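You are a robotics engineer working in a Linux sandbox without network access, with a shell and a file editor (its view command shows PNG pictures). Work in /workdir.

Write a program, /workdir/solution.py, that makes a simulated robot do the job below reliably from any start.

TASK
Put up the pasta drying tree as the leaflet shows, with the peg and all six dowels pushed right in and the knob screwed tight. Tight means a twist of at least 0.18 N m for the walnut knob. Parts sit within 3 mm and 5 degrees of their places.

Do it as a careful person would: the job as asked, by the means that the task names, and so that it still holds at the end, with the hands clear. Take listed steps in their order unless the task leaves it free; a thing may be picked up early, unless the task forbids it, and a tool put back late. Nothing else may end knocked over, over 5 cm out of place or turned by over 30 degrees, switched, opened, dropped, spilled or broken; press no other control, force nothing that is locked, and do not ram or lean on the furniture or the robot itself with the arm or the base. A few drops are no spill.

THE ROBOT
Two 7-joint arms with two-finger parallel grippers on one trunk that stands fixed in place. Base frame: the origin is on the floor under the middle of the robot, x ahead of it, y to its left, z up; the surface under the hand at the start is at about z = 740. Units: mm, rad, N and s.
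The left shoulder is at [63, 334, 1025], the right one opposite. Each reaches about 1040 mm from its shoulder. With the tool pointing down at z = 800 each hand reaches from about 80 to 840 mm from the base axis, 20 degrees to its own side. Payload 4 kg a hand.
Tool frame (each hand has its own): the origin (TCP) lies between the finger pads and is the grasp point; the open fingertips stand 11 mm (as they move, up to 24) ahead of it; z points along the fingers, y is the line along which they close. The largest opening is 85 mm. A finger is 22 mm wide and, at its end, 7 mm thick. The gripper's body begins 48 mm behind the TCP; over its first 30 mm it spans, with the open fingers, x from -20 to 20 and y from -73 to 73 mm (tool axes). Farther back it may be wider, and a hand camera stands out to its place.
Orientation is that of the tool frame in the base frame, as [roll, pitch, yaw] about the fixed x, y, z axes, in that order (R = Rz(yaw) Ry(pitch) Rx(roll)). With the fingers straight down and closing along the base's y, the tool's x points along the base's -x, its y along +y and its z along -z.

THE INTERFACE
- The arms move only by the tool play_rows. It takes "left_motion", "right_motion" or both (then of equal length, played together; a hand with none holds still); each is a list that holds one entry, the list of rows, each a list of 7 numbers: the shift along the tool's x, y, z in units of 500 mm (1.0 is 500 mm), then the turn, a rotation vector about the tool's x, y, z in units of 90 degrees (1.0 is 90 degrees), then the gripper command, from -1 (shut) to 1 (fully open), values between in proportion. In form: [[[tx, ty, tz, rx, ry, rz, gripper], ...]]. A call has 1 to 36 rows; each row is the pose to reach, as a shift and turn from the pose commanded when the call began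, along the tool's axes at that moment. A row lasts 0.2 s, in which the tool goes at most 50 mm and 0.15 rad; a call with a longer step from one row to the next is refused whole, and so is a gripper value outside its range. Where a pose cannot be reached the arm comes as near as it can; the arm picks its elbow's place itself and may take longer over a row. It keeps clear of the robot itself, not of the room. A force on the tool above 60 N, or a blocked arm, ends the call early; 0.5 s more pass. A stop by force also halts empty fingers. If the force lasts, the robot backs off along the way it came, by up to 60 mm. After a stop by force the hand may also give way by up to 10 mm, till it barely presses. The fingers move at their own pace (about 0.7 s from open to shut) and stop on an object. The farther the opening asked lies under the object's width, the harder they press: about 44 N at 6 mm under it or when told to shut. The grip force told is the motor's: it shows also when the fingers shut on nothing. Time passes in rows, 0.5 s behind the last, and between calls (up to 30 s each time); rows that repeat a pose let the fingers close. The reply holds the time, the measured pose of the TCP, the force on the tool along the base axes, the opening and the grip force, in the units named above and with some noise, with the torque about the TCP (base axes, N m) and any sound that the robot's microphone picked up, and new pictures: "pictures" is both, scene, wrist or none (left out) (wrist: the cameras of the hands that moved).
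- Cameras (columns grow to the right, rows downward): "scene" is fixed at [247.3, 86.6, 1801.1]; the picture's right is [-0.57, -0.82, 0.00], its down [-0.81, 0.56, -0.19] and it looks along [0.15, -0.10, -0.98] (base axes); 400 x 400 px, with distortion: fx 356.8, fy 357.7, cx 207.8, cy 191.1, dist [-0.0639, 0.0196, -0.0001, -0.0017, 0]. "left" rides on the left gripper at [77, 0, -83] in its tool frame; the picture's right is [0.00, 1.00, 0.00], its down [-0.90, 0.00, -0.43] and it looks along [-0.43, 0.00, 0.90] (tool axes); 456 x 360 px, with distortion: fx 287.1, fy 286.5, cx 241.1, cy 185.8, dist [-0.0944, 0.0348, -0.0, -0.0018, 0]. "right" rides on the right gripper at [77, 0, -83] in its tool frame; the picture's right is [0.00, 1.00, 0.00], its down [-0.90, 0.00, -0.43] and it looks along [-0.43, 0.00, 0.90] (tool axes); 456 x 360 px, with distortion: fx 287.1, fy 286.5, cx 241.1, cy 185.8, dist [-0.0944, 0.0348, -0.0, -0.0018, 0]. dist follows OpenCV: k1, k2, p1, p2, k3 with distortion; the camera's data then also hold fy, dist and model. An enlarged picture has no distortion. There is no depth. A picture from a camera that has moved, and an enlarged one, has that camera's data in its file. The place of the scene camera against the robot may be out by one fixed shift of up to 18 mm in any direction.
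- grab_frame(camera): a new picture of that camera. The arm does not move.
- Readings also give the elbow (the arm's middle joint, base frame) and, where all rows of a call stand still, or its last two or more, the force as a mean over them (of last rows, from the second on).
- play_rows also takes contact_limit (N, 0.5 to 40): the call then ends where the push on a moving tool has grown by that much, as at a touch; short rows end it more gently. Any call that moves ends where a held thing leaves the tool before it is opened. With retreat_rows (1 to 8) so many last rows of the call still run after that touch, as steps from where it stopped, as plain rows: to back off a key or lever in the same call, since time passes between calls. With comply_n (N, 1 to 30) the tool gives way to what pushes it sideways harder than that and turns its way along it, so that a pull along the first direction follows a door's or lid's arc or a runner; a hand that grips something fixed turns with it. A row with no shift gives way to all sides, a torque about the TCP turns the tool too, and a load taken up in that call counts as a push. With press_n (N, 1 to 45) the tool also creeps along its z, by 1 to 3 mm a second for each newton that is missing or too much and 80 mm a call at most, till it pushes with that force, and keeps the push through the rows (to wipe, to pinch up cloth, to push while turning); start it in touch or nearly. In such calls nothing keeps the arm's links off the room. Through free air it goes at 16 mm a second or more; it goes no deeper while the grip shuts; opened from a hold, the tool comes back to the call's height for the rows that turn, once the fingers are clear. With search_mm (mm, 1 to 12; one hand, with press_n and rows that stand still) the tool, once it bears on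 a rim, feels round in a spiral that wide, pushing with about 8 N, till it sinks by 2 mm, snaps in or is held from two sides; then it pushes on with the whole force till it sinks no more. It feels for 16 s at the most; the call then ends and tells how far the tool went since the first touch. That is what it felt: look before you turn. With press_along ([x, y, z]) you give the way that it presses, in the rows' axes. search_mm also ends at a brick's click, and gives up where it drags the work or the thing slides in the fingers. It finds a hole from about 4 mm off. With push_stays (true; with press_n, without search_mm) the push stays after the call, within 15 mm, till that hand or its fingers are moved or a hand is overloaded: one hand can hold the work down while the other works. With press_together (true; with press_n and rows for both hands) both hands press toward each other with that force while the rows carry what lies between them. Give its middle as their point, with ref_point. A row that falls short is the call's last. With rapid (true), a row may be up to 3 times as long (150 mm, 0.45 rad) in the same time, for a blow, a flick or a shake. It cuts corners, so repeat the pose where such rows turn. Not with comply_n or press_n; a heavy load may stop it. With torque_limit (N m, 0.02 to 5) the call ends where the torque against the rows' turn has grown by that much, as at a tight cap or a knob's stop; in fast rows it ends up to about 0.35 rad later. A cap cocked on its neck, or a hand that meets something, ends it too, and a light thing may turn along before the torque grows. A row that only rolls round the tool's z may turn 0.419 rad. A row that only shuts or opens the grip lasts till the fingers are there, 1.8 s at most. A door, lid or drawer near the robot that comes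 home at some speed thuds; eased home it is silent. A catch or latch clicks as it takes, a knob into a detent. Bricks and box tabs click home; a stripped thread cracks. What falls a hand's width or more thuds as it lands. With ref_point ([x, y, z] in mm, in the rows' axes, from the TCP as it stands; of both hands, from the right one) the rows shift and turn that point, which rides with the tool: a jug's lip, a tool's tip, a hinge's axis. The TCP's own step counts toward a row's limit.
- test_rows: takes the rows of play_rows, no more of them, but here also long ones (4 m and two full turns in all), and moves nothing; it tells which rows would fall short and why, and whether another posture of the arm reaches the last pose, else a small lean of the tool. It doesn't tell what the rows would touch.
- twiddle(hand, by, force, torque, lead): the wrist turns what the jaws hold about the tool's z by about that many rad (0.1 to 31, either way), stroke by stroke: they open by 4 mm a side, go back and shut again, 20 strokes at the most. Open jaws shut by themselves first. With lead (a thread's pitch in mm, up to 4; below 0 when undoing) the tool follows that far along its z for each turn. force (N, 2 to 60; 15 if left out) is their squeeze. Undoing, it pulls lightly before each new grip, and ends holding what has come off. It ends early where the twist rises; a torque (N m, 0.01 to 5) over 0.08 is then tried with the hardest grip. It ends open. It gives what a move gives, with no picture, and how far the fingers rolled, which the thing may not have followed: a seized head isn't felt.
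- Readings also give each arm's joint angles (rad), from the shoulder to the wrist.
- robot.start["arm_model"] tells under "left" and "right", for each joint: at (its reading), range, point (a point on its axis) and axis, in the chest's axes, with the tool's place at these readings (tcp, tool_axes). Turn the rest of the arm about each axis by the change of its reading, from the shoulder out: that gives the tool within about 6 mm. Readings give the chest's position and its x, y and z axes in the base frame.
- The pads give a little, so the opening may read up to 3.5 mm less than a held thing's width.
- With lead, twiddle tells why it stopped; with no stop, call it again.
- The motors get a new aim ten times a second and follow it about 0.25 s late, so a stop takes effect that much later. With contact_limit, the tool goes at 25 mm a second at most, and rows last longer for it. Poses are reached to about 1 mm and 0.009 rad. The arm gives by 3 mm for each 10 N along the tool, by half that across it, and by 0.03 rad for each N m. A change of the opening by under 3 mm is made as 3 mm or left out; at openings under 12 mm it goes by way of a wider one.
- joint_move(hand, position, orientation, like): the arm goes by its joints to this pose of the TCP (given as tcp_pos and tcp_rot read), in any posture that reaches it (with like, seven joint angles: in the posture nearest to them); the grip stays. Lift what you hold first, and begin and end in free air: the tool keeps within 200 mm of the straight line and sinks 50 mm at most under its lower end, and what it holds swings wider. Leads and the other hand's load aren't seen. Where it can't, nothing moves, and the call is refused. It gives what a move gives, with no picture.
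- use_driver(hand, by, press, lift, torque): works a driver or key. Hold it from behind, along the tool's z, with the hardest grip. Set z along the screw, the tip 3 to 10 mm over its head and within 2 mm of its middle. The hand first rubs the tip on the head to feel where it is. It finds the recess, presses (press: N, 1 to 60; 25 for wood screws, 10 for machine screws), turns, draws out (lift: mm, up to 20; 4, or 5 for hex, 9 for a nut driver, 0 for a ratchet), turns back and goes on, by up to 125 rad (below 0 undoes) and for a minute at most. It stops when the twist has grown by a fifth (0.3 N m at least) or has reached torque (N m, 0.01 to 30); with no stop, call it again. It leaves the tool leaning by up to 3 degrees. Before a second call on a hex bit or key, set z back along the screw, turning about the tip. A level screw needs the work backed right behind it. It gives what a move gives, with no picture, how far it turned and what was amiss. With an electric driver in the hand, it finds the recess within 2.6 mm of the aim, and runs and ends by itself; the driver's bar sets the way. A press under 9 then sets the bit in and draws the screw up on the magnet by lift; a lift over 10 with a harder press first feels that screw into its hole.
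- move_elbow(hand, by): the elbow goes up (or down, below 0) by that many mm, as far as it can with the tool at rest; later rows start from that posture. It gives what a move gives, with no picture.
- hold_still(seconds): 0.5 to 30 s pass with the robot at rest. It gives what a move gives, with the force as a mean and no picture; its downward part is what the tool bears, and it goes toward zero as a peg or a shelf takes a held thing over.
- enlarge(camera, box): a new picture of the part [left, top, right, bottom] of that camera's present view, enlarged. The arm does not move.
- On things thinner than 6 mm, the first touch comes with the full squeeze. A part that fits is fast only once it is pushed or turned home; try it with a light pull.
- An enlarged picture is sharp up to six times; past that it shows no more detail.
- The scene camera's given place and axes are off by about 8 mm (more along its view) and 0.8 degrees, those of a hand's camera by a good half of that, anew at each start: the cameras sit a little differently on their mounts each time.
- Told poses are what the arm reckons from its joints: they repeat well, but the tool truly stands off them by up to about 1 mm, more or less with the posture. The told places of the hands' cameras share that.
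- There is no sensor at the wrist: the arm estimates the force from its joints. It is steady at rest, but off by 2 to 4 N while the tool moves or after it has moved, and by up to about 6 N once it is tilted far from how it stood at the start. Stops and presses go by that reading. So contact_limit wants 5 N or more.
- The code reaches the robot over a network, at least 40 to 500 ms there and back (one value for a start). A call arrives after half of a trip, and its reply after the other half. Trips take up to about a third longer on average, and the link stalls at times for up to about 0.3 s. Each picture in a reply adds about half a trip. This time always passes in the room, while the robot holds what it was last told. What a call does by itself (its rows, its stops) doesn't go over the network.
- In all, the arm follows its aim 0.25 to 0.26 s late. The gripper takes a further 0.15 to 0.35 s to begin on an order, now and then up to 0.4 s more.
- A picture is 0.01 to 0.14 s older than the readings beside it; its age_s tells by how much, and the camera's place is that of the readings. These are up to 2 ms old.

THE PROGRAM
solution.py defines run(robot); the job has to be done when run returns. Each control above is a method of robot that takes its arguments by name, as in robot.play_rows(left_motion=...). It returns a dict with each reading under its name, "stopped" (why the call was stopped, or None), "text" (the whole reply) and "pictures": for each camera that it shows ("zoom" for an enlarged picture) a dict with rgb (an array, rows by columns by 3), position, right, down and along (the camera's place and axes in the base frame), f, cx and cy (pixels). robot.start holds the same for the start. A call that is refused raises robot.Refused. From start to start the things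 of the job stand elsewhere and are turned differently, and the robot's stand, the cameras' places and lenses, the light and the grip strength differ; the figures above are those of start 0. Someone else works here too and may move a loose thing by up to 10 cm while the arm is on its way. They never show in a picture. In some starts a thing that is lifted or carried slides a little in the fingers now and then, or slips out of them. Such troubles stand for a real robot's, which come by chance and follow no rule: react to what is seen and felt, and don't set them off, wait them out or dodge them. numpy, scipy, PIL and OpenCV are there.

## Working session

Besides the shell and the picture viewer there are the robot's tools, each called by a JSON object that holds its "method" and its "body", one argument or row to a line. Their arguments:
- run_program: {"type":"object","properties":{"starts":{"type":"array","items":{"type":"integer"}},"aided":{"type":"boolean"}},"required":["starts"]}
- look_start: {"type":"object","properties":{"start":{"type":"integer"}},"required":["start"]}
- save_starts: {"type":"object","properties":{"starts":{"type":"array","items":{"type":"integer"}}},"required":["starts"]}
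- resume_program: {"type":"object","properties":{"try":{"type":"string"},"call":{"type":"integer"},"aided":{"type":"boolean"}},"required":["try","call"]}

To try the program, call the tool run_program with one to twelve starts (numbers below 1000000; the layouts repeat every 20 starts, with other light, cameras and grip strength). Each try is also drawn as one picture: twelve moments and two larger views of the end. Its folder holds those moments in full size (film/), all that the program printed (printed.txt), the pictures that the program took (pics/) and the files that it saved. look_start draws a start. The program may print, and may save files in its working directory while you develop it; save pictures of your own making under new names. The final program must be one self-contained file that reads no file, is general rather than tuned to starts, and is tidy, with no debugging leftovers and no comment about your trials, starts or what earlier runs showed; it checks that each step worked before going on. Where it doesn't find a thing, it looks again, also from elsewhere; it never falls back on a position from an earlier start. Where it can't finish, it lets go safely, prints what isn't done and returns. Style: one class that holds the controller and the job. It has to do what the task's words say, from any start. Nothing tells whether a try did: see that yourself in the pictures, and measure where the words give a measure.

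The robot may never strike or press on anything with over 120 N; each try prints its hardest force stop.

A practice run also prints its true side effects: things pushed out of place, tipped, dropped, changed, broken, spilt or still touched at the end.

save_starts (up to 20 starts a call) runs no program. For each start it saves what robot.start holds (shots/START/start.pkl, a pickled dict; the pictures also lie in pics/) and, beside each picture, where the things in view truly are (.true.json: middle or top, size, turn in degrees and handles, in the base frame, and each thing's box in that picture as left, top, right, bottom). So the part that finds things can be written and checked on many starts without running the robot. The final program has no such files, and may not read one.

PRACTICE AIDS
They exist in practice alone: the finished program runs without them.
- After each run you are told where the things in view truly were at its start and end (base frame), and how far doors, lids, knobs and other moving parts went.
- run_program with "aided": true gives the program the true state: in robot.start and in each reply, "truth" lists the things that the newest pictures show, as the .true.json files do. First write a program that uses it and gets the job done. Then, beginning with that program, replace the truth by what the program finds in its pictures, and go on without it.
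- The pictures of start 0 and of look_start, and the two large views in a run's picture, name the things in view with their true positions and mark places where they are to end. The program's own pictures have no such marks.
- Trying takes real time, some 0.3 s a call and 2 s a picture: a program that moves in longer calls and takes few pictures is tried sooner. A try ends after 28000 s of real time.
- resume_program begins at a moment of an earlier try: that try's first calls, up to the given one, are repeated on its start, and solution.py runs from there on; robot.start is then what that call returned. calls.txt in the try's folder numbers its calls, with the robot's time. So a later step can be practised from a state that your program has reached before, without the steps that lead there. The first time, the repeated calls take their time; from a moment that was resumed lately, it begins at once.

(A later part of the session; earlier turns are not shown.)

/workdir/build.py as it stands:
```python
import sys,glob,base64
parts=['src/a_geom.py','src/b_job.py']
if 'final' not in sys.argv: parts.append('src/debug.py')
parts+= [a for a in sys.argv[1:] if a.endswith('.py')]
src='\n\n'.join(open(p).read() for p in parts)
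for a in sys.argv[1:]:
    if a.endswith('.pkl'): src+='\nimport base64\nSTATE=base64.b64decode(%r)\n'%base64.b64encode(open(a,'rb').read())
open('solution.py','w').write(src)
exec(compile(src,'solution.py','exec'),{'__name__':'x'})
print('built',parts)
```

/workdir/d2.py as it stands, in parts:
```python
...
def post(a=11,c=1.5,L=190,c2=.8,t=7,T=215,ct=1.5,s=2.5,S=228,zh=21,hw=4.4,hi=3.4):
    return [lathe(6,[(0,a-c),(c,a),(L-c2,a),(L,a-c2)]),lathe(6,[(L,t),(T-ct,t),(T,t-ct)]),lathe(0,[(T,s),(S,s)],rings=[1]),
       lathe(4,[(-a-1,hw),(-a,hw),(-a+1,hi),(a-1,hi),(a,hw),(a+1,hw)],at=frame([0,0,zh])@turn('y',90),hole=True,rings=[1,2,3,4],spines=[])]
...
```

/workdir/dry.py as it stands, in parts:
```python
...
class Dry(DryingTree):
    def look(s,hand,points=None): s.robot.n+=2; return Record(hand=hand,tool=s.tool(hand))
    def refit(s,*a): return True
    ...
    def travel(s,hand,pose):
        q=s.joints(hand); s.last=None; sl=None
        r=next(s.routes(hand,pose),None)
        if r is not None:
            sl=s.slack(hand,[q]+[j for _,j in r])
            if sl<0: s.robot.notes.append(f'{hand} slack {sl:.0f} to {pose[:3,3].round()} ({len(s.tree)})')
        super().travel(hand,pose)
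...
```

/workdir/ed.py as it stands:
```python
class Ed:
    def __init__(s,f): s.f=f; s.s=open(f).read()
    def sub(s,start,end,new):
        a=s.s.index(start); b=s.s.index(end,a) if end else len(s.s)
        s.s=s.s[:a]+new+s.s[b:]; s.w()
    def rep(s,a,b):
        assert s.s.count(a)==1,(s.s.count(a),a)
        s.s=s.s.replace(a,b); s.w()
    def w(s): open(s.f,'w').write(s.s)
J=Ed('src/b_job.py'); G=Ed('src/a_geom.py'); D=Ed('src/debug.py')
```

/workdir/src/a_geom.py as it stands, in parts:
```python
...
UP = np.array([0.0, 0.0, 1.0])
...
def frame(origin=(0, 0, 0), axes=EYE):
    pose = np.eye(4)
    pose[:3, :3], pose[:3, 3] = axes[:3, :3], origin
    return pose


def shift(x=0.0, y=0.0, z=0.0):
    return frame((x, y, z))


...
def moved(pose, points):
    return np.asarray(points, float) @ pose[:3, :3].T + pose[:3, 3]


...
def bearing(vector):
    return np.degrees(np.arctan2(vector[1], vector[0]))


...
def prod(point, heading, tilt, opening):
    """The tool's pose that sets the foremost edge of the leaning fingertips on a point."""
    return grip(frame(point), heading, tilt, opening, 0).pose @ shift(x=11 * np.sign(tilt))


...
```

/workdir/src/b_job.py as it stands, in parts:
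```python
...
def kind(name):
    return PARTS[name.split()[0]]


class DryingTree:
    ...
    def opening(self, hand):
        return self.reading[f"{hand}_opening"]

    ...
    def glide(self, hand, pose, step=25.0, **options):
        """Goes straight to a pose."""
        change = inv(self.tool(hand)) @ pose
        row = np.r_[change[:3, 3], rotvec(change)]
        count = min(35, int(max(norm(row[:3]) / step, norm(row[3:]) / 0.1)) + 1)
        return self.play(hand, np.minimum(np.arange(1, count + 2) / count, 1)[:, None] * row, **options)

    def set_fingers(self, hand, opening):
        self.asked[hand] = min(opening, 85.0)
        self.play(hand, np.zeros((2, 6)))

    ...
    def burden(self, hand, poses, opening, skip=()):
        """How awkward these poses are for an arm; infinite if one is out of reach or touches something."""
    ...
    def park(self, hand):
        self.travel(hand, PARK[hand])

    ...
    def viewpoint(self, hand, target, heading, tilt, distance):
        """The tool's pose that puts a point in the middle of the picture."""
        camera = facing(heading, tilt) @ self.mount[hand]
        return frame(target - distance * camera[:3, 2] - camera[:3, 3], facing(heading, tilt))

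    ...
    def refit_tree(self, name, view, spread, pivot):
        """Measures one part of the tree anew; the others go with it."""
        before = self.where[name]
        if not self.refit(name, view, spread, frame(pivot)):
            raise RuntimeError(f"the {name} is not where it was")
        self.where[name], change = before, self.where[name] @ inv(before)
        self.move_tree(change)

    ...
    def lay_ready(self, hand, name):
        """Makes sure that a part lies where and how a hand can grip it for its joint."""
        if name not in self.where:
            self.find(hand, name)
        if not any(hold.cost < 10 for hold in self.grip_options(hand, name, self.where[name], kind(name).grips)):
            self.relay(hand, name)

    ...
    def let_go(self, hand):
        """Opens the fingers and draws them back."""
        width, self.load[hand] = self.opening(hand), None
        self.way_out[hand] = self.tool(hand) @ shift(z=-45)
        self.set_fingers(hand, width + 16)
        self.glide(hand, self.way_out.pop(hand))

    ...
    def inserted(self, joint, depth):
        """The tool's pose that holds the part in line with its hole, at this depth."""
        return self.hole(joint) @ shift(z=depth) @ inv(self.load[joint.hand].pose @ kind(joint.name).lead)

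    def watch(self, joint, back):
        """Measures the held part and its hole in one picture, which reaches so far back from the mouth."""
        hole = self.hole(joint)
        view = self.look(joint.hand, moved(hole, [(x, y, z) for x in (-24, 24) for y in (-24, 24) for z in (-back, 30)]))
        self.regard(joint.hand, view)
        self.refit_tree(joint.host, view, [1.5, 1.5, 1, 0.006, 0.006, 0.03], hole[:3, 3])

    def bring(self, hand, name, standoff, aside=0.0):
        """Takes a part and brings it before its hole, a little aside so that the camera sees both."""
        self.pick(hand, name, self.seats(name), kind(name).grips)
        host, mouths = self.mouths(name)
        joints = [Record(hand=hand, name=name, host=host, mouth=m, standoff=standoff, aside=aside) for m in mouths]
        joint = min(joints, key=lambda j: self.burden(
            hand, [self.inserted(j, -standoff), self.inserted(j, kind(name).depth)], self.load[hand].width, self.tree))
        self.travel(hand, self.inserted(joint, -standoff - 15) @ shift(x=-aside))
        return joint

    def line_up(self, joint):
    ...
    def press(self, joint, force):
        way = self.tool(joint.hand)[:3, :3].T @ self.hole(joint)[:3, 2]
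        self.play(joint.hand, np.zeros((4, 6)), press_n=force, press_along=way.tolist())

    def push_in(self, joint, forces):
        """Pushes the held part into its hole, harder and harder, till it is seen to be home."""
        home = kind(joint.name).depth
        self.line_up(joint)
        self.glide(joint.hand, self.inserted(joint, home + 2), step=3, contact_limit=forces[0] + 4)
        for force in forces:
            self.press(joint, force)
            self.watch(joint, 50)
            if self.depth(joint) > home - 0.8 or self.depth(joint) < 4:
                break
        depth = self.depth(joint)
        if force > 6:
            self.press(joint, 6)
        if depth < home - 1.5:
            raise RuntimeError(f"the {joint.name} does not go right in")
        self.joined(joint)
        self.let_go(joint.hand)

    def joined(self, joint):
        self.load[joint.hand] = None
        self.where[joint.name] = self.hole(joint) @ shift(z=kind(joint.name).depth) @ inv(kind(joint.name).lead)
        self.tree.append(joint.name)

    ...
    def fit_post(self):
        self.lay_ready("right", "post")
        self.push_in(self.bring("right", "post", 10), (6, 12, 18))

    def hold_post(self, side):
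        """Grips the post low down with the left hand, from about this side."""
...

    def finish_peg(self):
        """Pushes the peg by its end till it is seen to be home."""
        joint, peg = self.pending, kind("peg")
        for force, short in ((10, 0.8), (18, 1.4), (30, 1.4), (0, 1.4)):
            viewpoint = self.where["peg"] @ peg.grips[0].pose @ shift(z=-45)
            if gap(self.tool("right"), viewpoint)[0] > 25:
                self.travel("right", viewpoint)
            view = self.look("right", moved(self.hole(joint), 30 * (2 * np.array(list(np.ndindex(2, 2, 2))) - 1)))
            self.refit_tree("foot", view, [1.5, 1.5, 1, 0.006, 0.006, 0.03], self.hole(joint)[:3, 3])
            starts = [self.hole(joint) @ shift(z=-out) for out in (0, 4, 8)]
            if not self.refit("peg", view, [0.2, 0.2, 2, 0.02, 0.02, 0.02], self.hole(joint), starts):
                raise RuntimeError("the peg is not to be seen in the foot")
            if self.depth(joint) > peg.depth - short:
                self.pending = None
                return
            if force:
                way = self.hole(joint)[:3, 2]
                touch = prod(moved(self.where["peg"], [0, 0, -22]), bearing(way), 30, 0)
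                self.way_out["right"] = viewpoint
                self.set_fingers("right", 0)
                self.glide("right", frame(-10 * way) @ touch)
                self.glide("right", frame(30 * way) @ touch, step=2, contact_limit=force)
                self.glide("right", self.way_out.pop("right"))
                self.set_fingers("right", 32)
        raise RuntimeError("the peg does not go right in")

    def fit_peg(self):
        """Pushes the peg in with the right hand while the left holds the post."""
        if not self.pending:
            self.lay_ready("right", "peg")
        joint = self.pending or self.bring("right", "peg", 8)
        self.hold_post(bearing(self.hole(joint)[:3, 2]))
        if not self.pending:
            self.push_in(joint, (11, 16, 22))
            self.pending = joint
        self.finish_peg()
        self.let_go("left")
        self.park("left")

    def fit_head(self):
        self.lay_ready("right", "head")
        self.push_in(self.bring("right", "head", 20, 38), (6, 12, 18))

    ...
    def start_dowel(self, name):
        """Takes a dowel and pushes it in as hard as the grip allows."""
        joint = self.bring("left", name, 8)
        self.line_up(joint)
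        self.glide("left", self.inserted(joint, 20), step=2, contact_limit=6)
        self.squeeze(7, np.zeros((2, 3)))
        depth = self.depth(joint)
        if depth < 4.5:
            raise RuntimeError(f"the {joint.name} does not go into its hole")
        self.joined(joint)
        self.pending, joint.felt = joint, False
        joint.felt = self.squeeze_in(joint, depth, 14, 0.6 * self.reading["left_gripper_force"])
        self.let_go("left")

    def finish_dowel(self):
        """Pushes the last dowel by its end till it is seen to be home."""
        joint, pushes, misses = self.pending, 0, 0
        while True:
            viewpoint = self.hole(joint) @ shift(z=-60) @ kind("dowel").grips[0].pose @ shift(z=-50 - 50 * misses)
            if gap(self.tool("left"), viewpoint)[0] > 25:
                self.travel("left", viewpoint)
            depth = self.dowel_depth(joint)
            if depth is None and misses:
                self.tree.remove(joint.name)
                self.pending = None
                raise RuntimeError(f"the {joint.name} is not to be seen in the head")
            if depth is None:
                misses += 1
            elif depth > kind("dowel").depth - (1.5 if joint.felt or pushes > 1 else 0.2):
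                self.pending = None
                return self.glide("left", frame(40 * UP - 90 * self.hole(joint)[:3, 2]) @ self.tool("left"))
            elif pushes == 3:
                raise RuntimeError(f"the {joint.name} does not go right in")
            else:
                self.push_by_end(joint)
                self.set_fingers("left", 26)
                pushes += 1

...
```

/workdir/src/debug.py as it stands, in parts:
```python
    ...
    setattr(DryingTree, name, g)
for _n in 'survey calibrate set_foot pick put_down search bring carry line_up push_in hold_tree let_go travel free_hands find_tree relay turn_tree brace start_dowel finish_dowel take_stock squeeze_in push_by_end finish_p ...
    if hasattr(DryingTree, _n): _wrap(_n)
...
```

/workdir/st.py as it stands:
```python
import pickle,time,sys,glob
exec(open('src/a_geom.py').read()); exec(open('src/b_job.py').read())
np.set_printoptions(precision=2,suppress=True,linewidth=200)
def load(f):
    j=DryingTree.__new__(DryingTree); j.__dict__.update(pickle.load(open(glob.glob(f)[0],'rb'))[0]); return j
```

View /workdir/view/a.png

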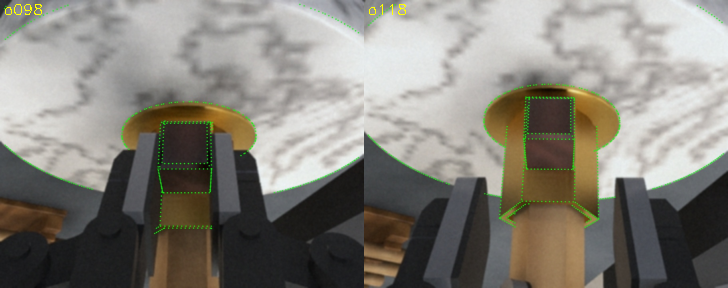

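```bash
cd /workdir && cat > p.py <<'E'
from ed import *
J.sub('''    def finish_peg(self''','''    def fit_head(''','''    def peg_depth(self, joint):
        """Measures from the side how deep the peg sits."""
        hole = self.hole(joint)
        poses = [self.viewpoint("right", hole[:3, 3], bearing(hole[:3, 2]) + side, tilt, 240)
                 for side in (-90, -65, -45, 65, 90) for tilt in (5, 20)]
        self.travel("right", min(poses, key=lambda pose: self.burden("right", [pose], self.opening("right"))))
        view = self.look("right", moved(hole, [(x, y, z) for x in (-35, 35) for y in (-35, 35) for z in (-45, 50)]))
        self.refit_tree("foot", view, [2, 2, 0.7, 0.004, 0.004, 0.03], hole[:3, 3])
        starts = [hole @ shift(z=-out) for out in range(0, 30, 5)]
        if not self.refit("peg", view, [0.3, 0.3, 2.5, 0.02, 0.02, 0.02], hole, starts):
            raise RuntimeError("the peg is not to be seen in the foot")
        return self.depth(joint)

    def nudge_peg(self, joint):
        """Pushes the peg by its end with the shut fingers, harder each time."""
        way = self.hole(joint)[:3, 2]
        touch = prod(moved(self.where["peg"], [0, 0, -22]), bearing(way), 30, 0)
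        joint.force, clear = min(joint.force + 12, 36), frame(20 * UP - 20 * way) @ touch
        self.set_fingers("right", 0)
        self.travel("right", clear)
        self.way_out["right"] = clear
        self.glide("right", frame(-8 * way) @ touch)
        self.glide("right", frame((60 - self.depth(joint)) * way) @ touch, step=2, contact_limit=joint.force)
        self.glide("right", self.way_out.pop("right"))
        self.set_fingers("right", 50)

    def fit_peg(self):
        """Pushes the peg in with the right hand while the left holds the post."""
        if not self.pending:
            self.lay_ready("right", "peg")
        joint = self.pending or self.bring("right", "peg", 8)
        self.hold_post(bearing(self.hole(joint)[:3, 2]))
        if self.pending:
            self.nudge_peg(joint)
        else:
            self.push_in(joint, (11, 16, 22), 12)
        self.pending = joint
        self.let_go("left")
        self.park("left")
        if self.peg_depth(joint) < kind("peg").depth - 1.2:
            raise RuntimeError("the peg is not right in")
        self.pending = None

''')
J.sub('''    def push_in(self''','''    def joined(''','''    def push_in(self, joint, forces, least):
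        """Pushes the held part into its hole, harder and harder, till it is seen to be home.
        It is let go if it is at least so deep."""
        home = kind(joint.name).depth
        self.line_up(joint)
        self.glide(joint.hand, self.inserted(joint, home + 2), step=3, contact_limit=forces[0] + 4)
        for force in forces:
            self.press(joint, force)
            self.watch(joint, 50)
            depth = self.depth(joint)
            if depth > home - 0.8 or depth < 6:
                break
        if force > 6:
            self.press(joint, 6)
        if depth < least:
            raise RuntimeError(f"the {joint.name} does not go in")
        self.joined(joint)
        self.let_go(joint.hand)

''')
J.rep('''"post", 10), (6, 12, 18))''','''"post", 10), (6, 12, 18), 38.5)''')
J.rep('''"head", 20, 38), (6, 12, 18))''','''"head", 20, 38), (6, 12, 18), 24)''')
J.rep('''        joints = [Record(hand=hand, name=name, host=host, mouth=m, standoff=standoff, aside=aside) for m in mouths]
''','''        joints = [Record(hand=hand, name=name, host=host, mouth=mouth, standoff=standoff, aside=aside,
                         felt=False, force=0) for mouth in mouths]
''')
J.rep('''        self.pending, joint.felt = joint, False
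''','''        self.pending = joint
''')
J.rep('''(1.5 if joint.felt or pushes > 1 else 0.2)''','''(1.6 if pushes > 1 else 0.9 if joint.felt else 0.2)''')
D.rep('finish_peg hold_post','peg_depth nudge_peg hold_post')
E
python3 p.py && python3 build.py && python3 dry.py 1 16 2
```

```text
built ['src/a_geom.py', 'src/b_job.py', 'src/debug.py']
16 29s 390 [336.  45.] The tree is up. []
2 13s 390 [380. -53.] The tree is up. ['relay post']
```

```bash
cd /workdir && ls -l --time-style=full-iso runs/021_start7/log.txt runs/022_start*/log.txt runs/022_start0/o026.jpg runs/024_start16/log.txt src_bak_022/b_job.py | cut -c24-
```

```text
t 10906 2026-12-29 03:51:01.204137950 +0000 runs/021_start7/log.txt
t 55426 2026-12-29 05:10:25.120146936 +0000 runs/022_start0/log.txt
t 57404 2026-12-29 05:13:12.996550629 +0000 runs/022_start12/log.txt
t 50549 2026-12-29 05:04:25.243341146 +0000 runs/022_start14/log.txt
t 29367 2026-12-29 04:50:42.743315715 +0000 runs/022_start16/log.txt
t 69865 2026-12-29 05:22:31.723854570 +0000 runs/022_start2/log.txt
t 22680 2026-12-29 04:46:43.348979085 +0000 runs/022_start6/log.txt
t 59627 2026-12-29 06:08:12.650073971 +0000 runs/024_start16/log.txt
t 52019 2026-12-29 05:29:13.125332154 +0000 src_bak_022/b_job.py
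ls: cannot access 'runs/022_start0/o026.jpg': No such file or directory
```

{"method": "run_program", "body": {
  "starts": [1,3,4,5,8,9,10,11,13,15,17,18]
}}

```text
start 1: the program ran to its end; ended at 1541 s after 503 calls; force stops 0; side effects: none; picture: runs/025_start1/film.png
truly, at the start (base frame, mm): marble foot middle [450.0, 19.0, 773.0], turned -92.0 degrees; beech post middle [615.0, -192.0, 751.0], turned 8.0 degrees; walnut peg middle [291.0, -19.0, 748.0], turned 21.0 degrees; walnut head middle [340.0, -276.0, 753.0], turned 167.0 degrees; beech dowel middle [587.0, 406.0, 761.0], turned -38.0 degrees; beech dowel middle [567.0, 379.0, 761.0], turned -38.0 degrees; beech dowel middle [546.0, 352.0, 761.0], turned -38.0 degrees; beech dowel middle [525.0, 325.0, 761.0], turned -38.0 degrees; beech dowel middle [504.0, 299.0, 761.0], turned -38.0 degrees; beech dowel middle [483.0, 272.0, 761.0], turned -38.0 degrees; walnut knob middle [470.0, -128.0, 754.0], turned -101.0 degrees; dowel rest middle [535.0, 338.0, 750.0], turned -128.0 degrees; leaflet middle [841.0, 27.0, 873.0], turned -74.0 degrees
truly, at the end (base frame, mm): marble foot middle [411.0, 34.0, 773.0], turned 66.0 degrees; beech post middle [413.0, 35.0, 880.0], turned 66.0 degrees; walnut peg middle [404.0, 37.0, 787.0], turned -114.0 degrees; walnut head middle [414.0, 36.0, 969.0], turned 6.0 degrees; beech dowel middle [588.0, 406.0, 761.0], turned -38.0 degrees; beech dowel middle [567.0, 379.0, 761.0], turned -38.0 degrees; beech dowel middle [546.0, 352.0, 761.0], turned -38.0 degrees; beech dowel middle [405.0, 133.0, 960.0], turned -85.0 degrees; beech dowel middle [483.0, 86.0, 968.0], turned -144.0 degrees; beech dowel middle [491.0, 1.0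, 969.0], turned -24.0 degrees; walnut knob middle [414.0, 36.0, 996.0], turned 78.0 degrees
calls 498 t 1540.4 tree ['foot', 'post', 'peg', 'head', 'knob', 'dowel 5', 'dowel 1', 'dowel 4']
Mishap: the head is not where it was. #335
Mishap: the head is not where it was. #380
Mishap: the head is not where it was. #436
Mishap: the head is not where it was. #492
Not done: dowel 4, dowel 2, dowel 3, dowel 6. #498

start 3: the program ran to its end; ended at 1662 s after 658 calls; force stops 0; side effects: none; picture: runs/025_start3/film.png
truly, at the start (base frame, mm): marble foot middle [429.0, 50.0, 773.0], turned 89.0 degrees; beech post middle [698.0, -193.0, 751.0], turned -1.0 degrees; walnut peg middle [420.0, -281.0, 748.0], turned 51.0 degrees; walnut head middle [577.0, -56.0, 753.0], turned 122.0 degrees; beech dowel middle [502.0, 346.0, 761.0], turned 7.0 degrees; beech dowel middle [506.0, 313.0, 761.0], turned 7.0 degrees; beech dowel middle [510.0, 279.0, 761.0], turned 7.0 degrees; beech dowel middle [514.0, 245.0, 761.0], turned 7.0 degrees; beech dowel middle [518.0, 211.0, 761.0], turned 7.0 degrees; beech dowel middle [522.0, 178.0, 761.0], turned 7.0 degrees; walnut knob middle [496.0, -163.0, 754.0], turned -93.0 degrees; dowel rest middle [512.0, 262.0, 750.0], turned -83.0 degrees
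truly, at the end (base frame, mm): marble foot middle [426.0, -16.0, 773.0], turned -164.0 degrees; beech post middle [426.0, -17.0, 880.0], turned 15.0 degrees; walnut peg middle [424.0, -10.0, 787.0], turned -164.0 degrees; walnut head middle [426.0, -17.0, 969.0], turned -105.0 degrees; beech dowel middle [502.0, 347.0, 761.0], turned 7.0 degrees; beech dowel middle [506.0, 314.0, 761.0], turned 7.0 degrees; beech dowel middle [398.0, 228.0, 754.0], turned 10.0 degrees; beech dowel middle [486.0, 44.0, 970.0], turned 45.0 degrees; beech dowel middle [509.0, -37.0, 969.0], turned 167.0 degrees; beech dowel middle [449.0, -99.0, 969.0], turned 106.0 degrees; walnut knob middle [426.0, -17.0, 996.0], turned -153.0 degrees
calls 656 t 1661.8 tree ['foot', 'post', 'peg', 'head', 'knob', 'dowel 4', 'dowel 1', 'dowel 3']
Mishap: the dowel 2 has left the fingers. #372
Mishap: the dowel 2 could not be taken. #464
Mishap: the dowel 2 could not be taken. #556
Mishap: the dowel 2 could not be taken. #649
Not done: dowel 2, dowel 5, dowel 6. #656

start 4: the program ran to its end; ended at 1207 s after 511 calls; force stops 0; side effects: none; picture: runs/025_start4/film.png
truly, at the start (base frame, mm): marble foot middle [549.0, 26.0, 773.0], turned 160.0 degrees; beech post middle [524.0, -268.0, 751.0], turned -12.0 degrees; walnut peg middle [337.0, -82.0, 748.0], turned 43.0 degrees; walnut head middle [331.0, 50.0, 753.0], turned -43.0 degrees; beech dowel middle [486.0, 436.0, 761.0], turned 18.0 degrees; beech dowel middle [497.0, 404.0, 761.0], turned 18.0 degrees; beech dowel middle [508.0, 371.0, 761.0], turned 18.0 degrees; beech dowel middle [518.0, 339.0, 761.0], turned 18.0 degrees; beech dowel middle [529.0, 307.0, 761.0], turned 18.0 degrees; beech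 dowel middle [540.0, 275.0, 761.0], turned 18.0 degrees; walnut knob middle [651.0, -123.0, 754.0], turned 111.0 degrees; dowel rest middle [513.0, 355.0, 750.0], turned -72.0 degrees
truly, at the end (base frame, mm): marble foot middle [518.0, 9.0, 773.0], turned -104.0 degrees; beech post middle [518.0, 9.0, 880.0], turned -105.0 degrees; walnut peg middle [525.0, 7.0, 787.0], turned 76.0 degrees; walnut head middle [519.0, 9.0, 969.0], turned -44.0 degrees; beech dowel middle [496.0, 91.0, 969.0], turned 105.0 degrees; beech dowel middle [578.0, 70.0, 970.0], turned 46.0 degrees; beech dowel middle [601.0, -13.0, 970.0], turned -15.0 degrees; beech dowel middle [542.0, -73.0, 970.0], turned 106.0 degrees; beech dowel middle [459.0, -52.0, 969.0], turned 46.0 degrees; beech dowel middle [436.0, 29.0, 968.0], turned -13.0 degrees; walnut knob middle [518.0, 9.0, 996.0], turned -120.0 degrees; dowel rest middle [513.0, 356.0, 750.0], turned -72.0 degrees
calls 507 t 1206.9 tree ['foot', 'post', 'peg', 'head', 'knob', 'dowel 2', 'dowel 1', 'dowel 4', 'dowel 3', 'dowel 6', 'dowel 5']

start 5: the program ran to its end; ended at 453 s after 132 calls; force stops 0; side effects: none; picture: runs/025_start5/film.png
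truly, at the start (base frame, mm): marble foot middle [517.0, -3.0, 773.0], turned 126.0 degrees; beech post middle [507.0, -325.0, 751.0], turned 3.0 degrees; walnut peg middle [406.0, -285.0, 748.0], turned 40.0 degrees; walnut head middle [343.0, 76.0, 753.0], turned -75.0 degrees; beech dowel middle [405.0, 332.0, 761.0], turned -13.0 degrees; beech dowel middle [398.0, 299.0, 761.0], turned -13.0 degrees; beech dowel middle [390.0, 266.0, 761.0], turned -13.0 degrees; beech dowel middle [382.0, 232.0, 761.0], turned -13.0 degrees; beech dowel middle [374.0, 199.0, 761.0], turned -13.0 degrees; beech dowel middle [366.0, 166.0, 761.0], turned -13.0 degrees; walnut knob middle [666.0, -338.0, 754.0], turned -67.0 degrees; dowel rest middle [386.0, 248.0, 750.0], turned -103.0 degrees; leaflet middle [847.0, -114.0, 873.0], turned -81.0 degrees
truly, at the end (base frame, mm): marble foot middle [517.0, -3.0, 773.0], turned 126.0 degrees; beech post middle [507.0, -325.0, 751.0], turned 3.0 degrees; walnut peg middle [406.0, -285.0, 748.0], turned 40.0 degrees; walnut head middle [343.0, 76.0, 753.0], turned -75.0 degrees; beech dowel middle [405.0, 332.0, 761.0], turned -13.0 degrees; beech dowel middle [398.0, 299.0, 761.0], turned -13.0 degrees; beech dowel middle [390.0, 266.0, 761.0], turned -13.0 degrees; beech dowel middle [382.0, 232.0, 761.0], turned -13.0 degrees; beech dowel middle [374.0, 199.0, 761.0], turned -13.0 degrees; beech dowel middle [366.0, 166.0, 761.0], turned -13.0 degrees; walnut knob middle [666.0, -338.0, 754.0], turned -67.0 degrees; dowel rest middle [386.0, 248.0, 750.0], turned -103.0 degrees
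calls 132 t 452.8 tree []
Mishap: the views of the foot disagree. #34
Mishap: the views of the foot disagree. #66
Mishap: the views of the foot disagree. #98
Mishap: the views of the foot disagree. #130
Not done: foot, post, peg, head, knob, dowel 1, dowel 2, dowel 3, dowel 4, dowel 5, dowel 6. #132

start 8: the program ran to its end; ended at 1892 s after 684 calls; force stops 0; side effects: none; picture: runs/025_start8/film.png
truly, at the start (base frame, mm): marble foot middle [461.0, -31.0, 773.0], turned 129.0 degrees; beech post middle [587.0, -284.0, 751.0], turned -10.0 degrees; walnut peg middle [463.0, -177.0, 748.0], turned -90.0 degrees; walnut head middle [359.0, -387.0, 753.0], turned 56.0 degrees; beech dowel middle [457.0, 335.0, 761.0], turned 25.0 degrees; beech dowel middle [472.0, 304.0, 761.0], turned 25.0 degrees; beech dowel middle [486.0, 273.0, 761.0], turned 25.0 degrees; beech dowel middle [500.0, 242.0, 761.0], turned 25.0 degrees; beech dowel middle [514.0, 211.0, 761.0], turned 25.0 degrees; beech dowel middle [529.0, 180.0, 761.0], turned 25.0 degrees; walnut knob middle [477.0, -320.0, 754.0], turned -123.0 degrees; dowel rest middle [493.0, 257.0, 750.0], turned -65.0 degrees
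truly, at the end (base frame, mm): marble foot middle [426.0, -8.0, 773.0], turned 65.0 degrees; beech post middle [426.0, -8.0, 880.0], turned -115.0 degrees; walnut peg middle [433.0, -11.0, 787.0], turned 66.0 degrees; walnut head middle [426.0, -8.0, 969.0], turned 65.0 degrees; beech dowel middle [418.0, 86.0, 962.0], turned 94.0 degrees; beech dowel middle [495.0, 42.0, 969.0], turned 36.0 degrees; beech dowel middle [503.0, -44.0, 969.0], turned -25.0 degrees; beech dowel middle [435.0, -93.0, 968.0], turned 96.0 degrees; beech dowel middle [356.0, -57.0, 969.0], turned 35.0 degrees; beech dowel middle [349.0, 28.0, 969.0], turned -26.0 degrees; walnut knob middle [426.0, -8.0, 996.0], turned 158.0 degrees
calls 680 t 1892.0 tree ['foot', 'post', 'peg', 'head', 'knob', 'dowel 6', 'dowel 4', 'dowel 2', 'dowel 3', 'dowel 5', 'dowel 1']
Mishap: the head is not where it was. #508
Mishap: the head is not where it was. #556
Mishap: the head is not where it was. #615
Mishap: the head is not where it was. #674
Not done: dowel 1. #680

start 9: the program ran to its end; ended at 1512 s after 546 calls; force stops 0; side effects: gk tree head is still touched; picture: runs/025_start9/film.png
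truly, at the start (base frame, mm): marble foot middle [483.0, 67.0, 773.0], turned -111.0 degrees; beech post middle [612.0, -272.0, 751.0], turned 1.0 degrees; walnut peg middle [338.0, -9.0, 748.0], turned -42.0 degrees; walnut head middle [539.0, -298.0, 753.0], turned 153.0 degrees; beech dowel middle [478.0, 418.0, 761.0], turned 6.0 degrees; beech dowel middle [482.0, 384.0, 761.0], turned 6.0 degrees; beech dowel middle [485.0, 350.0, 761.0], turned 6.0 degrees; beech dowel middle [489.0, 317.0, 761.0], turned 6.0 degrees; beech dowel middle [493.0, 283.0, 761.0], turned 6.0 degrees; beech dowel middle [497.0, 249.0, 761.0], turned 6.0 degrees; walnut knob middle [539.0, -429.0, 754.0], turned -29.0 degrees; dowel rest middle [487.0, 333.0, 750.0], turned -84.0 degrees; leaflet middle [783.0, 120.0, 873.0], turned -98.0 degrees
truly, at the end (base frame, mm): marble foot middle [456.0, 52.0, 779.0], turned 135.0 degrees; beech post middle [453.0, 63.0, 886.0], turned 135.0 degrees; walnut peg middle [450.0, 49.0, 793.0], turned -46.0 degrees; walnut head middle [450.0, 72.0, 974.0], turned 135.0 degrees; beech dowel middle [478.0, 418.0, 761.0], turned 6.0 degrees; beech dowel middle [482.0, 385.0, 761.0], turned 6.0 degrees; beech dowel middle [485.0, 351.0, 761.0], turned 6.0 degrees; beech dowel middle [489.0, 317.0, 761.0], turned 6.0 degrees; beech dowel middle [427.0, 164.0, 948.0], turned 104.0 degrees; beech dowel middle [510.0, 133.0, 969.0], turned 45.0 degrees; walnut knob middle [449.0, 75.0, 1001.0], turned -46.0 degrees; dowel rest middle [487.0, 333.0, 750.0], turned -84.0 degrees; leaflet middle [783.0, 120.0, 873.0], turned -98.0 degrees
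calls 546 t 1511.2 tree ['foot', 'post', 'peg', 'head', 'knob', 'dowel 3', 'dowel 4']
Mishap: the post does not go in. #100
Mishap: the head is not where it was. #389
Mishap: the head is not where it was. #434
Mishap: the head is not where it was. #490
Mishap: the head is not where it was. #546
Error SystemError('dev limit') [('work', 1524), ('free_hands', 1111), ('set_fingers', 618), ('play', 607), ('_o', 1563)] #546

start 10: the program ran to its end; ended at 1223 s after 515 calls; force stops 0; side effects: none; picture: runs/025_start10/film.png
truly, at the start (base frame, mm): marble foot middle [484.0, 18.0, 773.0], turned -78.0 degrees; beech post middle [664.0, -264.0, 751.0], turned 9.0 degrees; walnut peg middle [572.0, -205.0, 748.0], turned -124.0 degrees; walnut head middle [388.0, -232.0, 753.0], turned 42.0 degrees; beech dowel middle [466.0, 357.0, 761.0], turned -3.0 degrees; beech dowel middle [464.0, 323.0, 761.0], turned -3.0 degrees; beech dowel middle [462.0, 289.0, 761.0], turned -3.0 degrees; beech dowel middle [460.0, 255.0, 761.0], turned -3.0 degrees; beech dowel middle [458.0, 221.0, 761.0], turned -3.0 degrees; beech dowel middle [456.0, 187.0, 761.0], turned -3.0 degrees; walnut knob middle [567.0, -373.0, 754.0], turned 71.0 degrees; dowel rest middle [461.0, 271.0, 750.0], turned -93.0 degrees; leaflet middle [857.0, 129.0, 873.0], turned -74.0 degrees
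truly, at the end (base frame, mm): marble foot middle [501.0, -17.0, 773.0], turned -103.0 degrees; beech post middle [501.0, -17.0, 880.0], turned -103.0 degrees; walnut peg middle [508.0, -19.0, 787.0], turned 76.0 degrees; walnut head middle [501.0, -17.0, 969.0], turned 76.0 degrees; beech dowel middle [478.0, 65.0, 970.0], turned 106.0 degrees; beech dowel middle [560.0, 45.0, 969.0], turned 46.0 degrees; beech dowel middle [584.0, -37.0, 969.0], turned -14.0 degrees; beech dowel middle [525.0, -99.0, 969.0], turned -74.0 degrees; beech dowel middle [443.0, -79.0, 968.0], turned -133.0 degrees; beech dowel middle [419.0, 3.0, 969.0], turned 166.0 degrees; walnut knob middle [501.0, -17.0, 996.0], turned -19.0 degrees; dowel rest middle [461.0, 271.0, 750.0], turned -93.0 degrees
calls 515 t 1223.1 tree ['foot', 'post', 'peg', 'head', 'knob', 'dowel 3', 'dowel 1', 'dowel 4', 'dowel 2', 'dowel 5', 'dowel 6']

start 11: the program ran to its end; ended at 1377 s after 545 calls; force stops 0; side effects: none; picture: runs/025_start11/film.png
truly, at the start (base frame, mm): marble foot middle [500.0, -39.0, 773.0], turned 36.0 degrees; beech post middle [517.0, -282.0, 751.0], turned -13.0 degrees; walnut peg middle [315.0, -171.0, 748.0], turned 131.0 degrees; walnut head middle [421.0, -462.0, 753.0], turned -82.0 degrees; beech dowel middle [464.0, 297.0, 761.0], turned 32.0 degrees; beech dowel middle [482.0, 268.0, 761.0], turned 32.0 degrees; beech dowel middle [500.0, 239.0, 761.0], turned 32.0 degrees; beech dowel middle [518.0, 210.0, 761.0], turned 32.0 degrees; beech dowel middle [536.0, 181.0, 761.0], turned 32.0 degrees; beech dowel middle [554.0, 152.0, 761.0], turned 32.0 degrees; walnut knob middle [365.0, -317.0, 754.0], turned -31.0 degrees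; dowel rest middle [509.0, 224.0, 750.0], turned -58.0 degrees
truly, at the end (base frame, mm): marble foot middle [503.0, -37.0, 773.0], turned 79.0 degrees; beech post middle [503.0, -37.0, 880.0], turned -102.0 degrees; walnut peg middle [510.0, -38.0, 787.0], turned 79.0 degrees; walnut head middle [503.0, -37.0, 969.0], turned -163.0 degrees; beech dowel middle [464.0, 297.0, 761.0], turned 32.0 degrees; beech dowel middle [560.0, 26.0, 970.0], turned 47.0 degrees; beech dowel middle [586.0, -55.0, 969.0], turned -12.0 degrees; beech dowel middle [527.0, -118.0, 970.0], turned 107.0 degrees; beech dowel middle [445.0, -100.0, 969.0], turned 47.0 degrees; beech dowel middle [420.0, -18.0, 970.0], turned -13.0 degrees; dowel rest middle [508.0, 225.0, 750.0], turned -58.0 degrees
calls 542 t 1376.6 tree ['foot', 'post', 'peg', 'head', 'knob', 'dowel 6', 'dowel 1', 'dowel 2', 'dowel 3', 'dowel 5']
Mishap: the head has slid in the fingers. #129
Mishap: the head has left the fingers. #130
Mishap: the dowel 4 does not go into its hole. #530
Mishap: the left hand finds no free way. #541
Mishap: the left hand finds no free way. #542
Error SystemError('dev limit') [('take_stock', 1505), ('free_hands', 1117), ('glide', 614), ('play', 607), ('_o', 1563)] #542

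start 13: the program ran to its end; ended at 1581 s after 650 calls; force stops 0; side effects: none; picture: runs/025_start13/film.png
truly, at the start (base frame, mm): marble foot middle [531.0, 109.0, 773.0], turned 75.0 degrees; beech post middle [570.0, -153.0, 751.0], turned -2.0 degrees; walnut peg middle [485.0, -45.0, 748.0], turned 108.0 degrees; walnut head middle [647.0, -104.0, 753.0], turned 180.0 degrees; beech dowel middle [528.0, 510.0, 761.0], turned 10.0 degrees; beech dowel middle [534.0, 477.0, 761.0], turned 10.0 degrees; beech dowel middle [540.0, 443.0, 761.0], turned 10.0 degrees; beech dowel middle [546.0, 410.0, 761.0], turned 10.0 degrees; beech dowel middle [552.0, 376.0, 761.0], turned 10.0 degrees; beech dowel middle [558.0, 343.0, 761.0], turned 10.0 degrees; walnut knob middle [628.0, -197.0, 754.0], turned 101.0 degrees; dowel rest middle [543.0, 426.0, 750.0], turned -80.0 degrees
truly, at the end (base frame, mm): marble foot middle [402.0, 93.0, 773.0], turned 67.0 degrees; beech post middle [402.0, 93.0, 880.0], turned -113.0 degrees; walnut peg middle [408.0, 91.0, 787.0], turned 68.0 degrees; walnut head middle [402.0, 93.0, 969.0], turned -54.0 degrees; beech dowel middle [391.0, 189.0, 960.0], turned -84.0 degrees; beech dowel middle [470.0, 144.0, 969.0], turned -144.0 degrees; beech dowel middle [479.0, 59.0, 969.0], turned 156.0 degrees; beech dowel middle [412.0, 9.0, 967.0], turned 97.0 degrees; beech dowel middle [333.0, 43.0, 969.0], turned 36.0 degrees; beech dowel middle [324.0, 127.0, 969.0], turned -24.0 degrees; walnut knob middle [402.0, 93.0, 996.0], turned 141.0 degrees
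calls 650 t 1581.4 tree ['foot', 'post', 'peg', 'head', 'knob', 'dowel 5', 'dowel 1', 'dowel 3', 'dowel 2', 'dowel 6', 'dowel 4']
Mishap: the head is not where it was. #493
Mishap: the head is not where it was. #538
Mishap: the head is not where it was. #591
Mishap: the head is not where it was. #644
Not done: dowel 4. #650

start 15: the program ran to its end; ended at 1329 s after 458 calls; force stops 0; side effects: gk tree head is still touched; picture: runs/025_start15/film.png
truly, at the start (base frame, mm): marble foot middle [636.0, -106.0, 773.0], turned -80.0 degrees; beech post middle [722.0, -358.0, 751.0], turned -25.0 degrees; walnut peg middle [501.0, -118.0, 748.0], turned -33.0 degrees; walnut head middle [458.0, -426.0, 753.0], turned -136.0 degrees; beech dowel middle [618.0, 258.0, 761.0], turned -16.0 degrees; beech dowel middle [609.0, 225.0, 761.0], turned -16.0 degrees; beech dowel middle [600.0, 192.0, 761.0], turned -16.0 degrees; beech dowel middle [591.0, 159.0, 761.0], turned -16.0 degrees; beech dowel middle [581.0, 127.0, 761.0], turned -16.0 degrees; beech dowel middle [572.0, 94.0, 761.0], turned -16.0 degrees; walnut knob middle [430.0, -244.0, 754.0], turned 71.0 degrees; dowel rest middle [595.0, 175.0, 750.0], turned -106.0 degrees
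truly, at the end (base frame, mm): marble foot middle [415.0, 39.0, 779.0], turned -165.0 degrees; beech post middle [412.0, 49.0, 886.0], turned -165.0 degrees; walnut peg middle [416.0, 33.0, 793.0], turned 14.0 degrees; walnut head middle [409.0, 59.0, 974.0], turned -105.0 degrees; beech dowel middle [618.0, 258.0, 761.0], turned -16.0 degrees; beech dowel middle [609.0, 225.0, 761.0], turned -16.0 degrees; beech dowel middle [600.0, 192.0, 761.0], turned -16.0 degrees; beech dowel middle [591.0, 159.0, 761.0], turned -16.0 degrees; beech dowel middle [581.0, 127.0, 761.0], turned -16.0 degrees; beech dowel middle [386.0, 151.0, 955.0], turned -76.0 degrees; walnut knob middle [408.0, 61.0, 1001.0], turned 54.0 degrees; dowel rest middle [595.0, 175.0, 750.0], turned -106.0 degrees
calls 457 t 1329.0 tree ['foot', 'post', 'peg', 'head', 'knob', 'dowel 6']
Mishap: the foot is not where it was. #113
Mishap: the head is not where it was. #306
Mishap: the head is not where it was. #349
Mishap: the head is not where it was. #403
Mishap: the head is not where it was. #457
Error SystemError('dev limit') [('work', 1524), ('free_hands', 1111), ('set_fingers', 618), ('play', 607), ('_o', 1563)] #457

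start 17: the program ran to its end; ended at 1290 s after 474 calls; force stops 0; side effects: none; picture: runs/025_start17/film.png
truly, at the start (base frame, mm): marble foot middle [620.0, 22.0, 773.0], turned -138.0 degrees; beech post middle [680.0, -226.0, 751.0], turned 7.0 degrees; walnut peg middle [429.0, -160.0, 748.0], turned -147.0 degrees; walnut head middle [565.0, -196.0, 753.0], turned 43.0 degrees; beech dowel middle [507.0, 360.0, 761.0], turned -19.0 degrees; beech dowel middle [496.0, 328.0, 761.0], turned -19.0 degrees; beech dowel middle [485.0, 296.0, 761.0], turned -19.0 degrees; beech dowel middle [473.0, 264.0, 761.0], turned -19.0 degrees; beech dowel middle [462.0, 232.0, 761.0], turned -19.0 degrees; beech dowel middle [451.0, 200.0, 761.0], turned -19.0 degrees; walnut knob middle [432.0, -363.0, 754.0], turned -55.0 degrees; dowel rest middle [479.0, 280.0, 750.0], turned -109.0 degrees; leaflet middle [921.0, -69.0, 873.0], turned -84.0 degrees
truly, at the end (base frame, mm): marble foot middle [475.0, -13.0, 773.0], turned 125.0 degrees; beech post middle [475.0, -11.0, 880.0], turned 125.0 degrees; walnut peg middle [469.0, -17.0, 787.0], turned -55.0 degrees; walnut head middle [476.0, -10.0, 969.0], turned 65.0 degrees; beech dowel middle [507.0, 362.0, 761.0], turned -19.0 degrees; beech dowel middle [496.0, 330.0, 761.0], turned -19.0 degrees; beech dowel middle [485.0, 298.0, 761.0], turned -19.0 degrees; beech dowel middle [474.0, 266.0, 761.0], turned -19.0 degrees; beech dowel middle [468.0, 87.0, 959.0], turned 94.0 degrees; beech dowel middle [545.0, 40.0, 967.0], turned 36.0 degrees; walnut knob middle [476.0, -9.0, 996.0], turned 126.0 degrees
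calls 474 t 1290.2 tree ['foot', 'post', 'peg', 'head', 'knob', 'dowel 3', 'dowel 1']
Mishap: the head is not where it was. #311
Mishap: the head is not where it was. #356
Mishap: the head is not where it was. #412
Mishap: the head is not where it was. #468
Not done: dowel 1, dowel 2, dowel 4, dowel 5, dowel 6. #474

start 18: the program ran to its end; ended at 1373 s after 485 calls; force stops 0; side effects: none; picture: runs/025_start18/film.png
truly, at the start (base frame, mm): marble foot middle [496.0, 124.0, 773.0], turned -132.0 degrees; beech post middle [553.0, -134.0, 751.0], turned -8.0 degrees; walnut peg middle [297.0, -21.0, 748.0], turned 87.0 degrees; walnut head middle [378.0, -257.0, 753.0], turned 73.0 degrees; beech dowel middle [436.0, 463.0, 761.0], turned 29.0 degrees; beech dowel middle [452.0, 433.0, 761.0], turned 29.0 degrees; beech dowel middle [468.0, 403.0, 761.0], turned 29.0 degrees; beech dowel middle [485.0, 373.0, 761.0], turned 29.0 degrees; beech dowel middle [501.0, 343.0, 761.0], turned 29.0 degrees; beech dowel middle [517.0, 314.0, 761.0], turned 29.0 degrees; walnut knob middle [352.0, -111.0, 754.0], turned 105.0 degrees; dowel rest middle [477.0, 388.0, 750.0], turned -61.0 degrees
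truly, at the end (base frame, mm): marble foot middle [405.0, 52.0, 773.0], turned 122.0 degrees; beech post middle [405.0, 53.0, 880.0], turned 122.0 degrees; walnut peg middle [399.0, 48.0, 787.0], turned -58.0 degrees; walnut head middle [405.0, 55.0, 969.0], turned 2.0 degrees; beech dowel middle [435.0, 464.0, 761.0], turned 29.0 degrees; beech dowel middle [451.0, 434.0, 761.0], turned 29.0 degrees; beech dowel middle [468.0, 404.0, 761.0], turned 29.0 degrees; beech dowel middle [484.0, 374.0, 761.0], turned 29.0 degrees; beech dowel middle [401.0, 151.0, 959.0], turned -88.0 degrees; beech dowel middle [476.0, 101.0, 968.0], turned -147.0 degrees; walnut knob middle [405.0, 55.0, 996.0], turned -26.0 degrees; dowel rest middle [476.0, 389.0, 750.0], turned -61.0 degrees
calls 483 t 1372.8 tree ['foot', 'post', 'peg', 'head', 'knob', 'dowel 1', 'dowel 4']
Mishap: the head is not where it was. #309
Mishap: the head is not where it was. #365
Mishap: the head is not where it was. #421
Mishap: the head is not where it was. #477
Not done: dowel 4, dowel 2, dowel 3, dowel 5, dowel 6. #483
```

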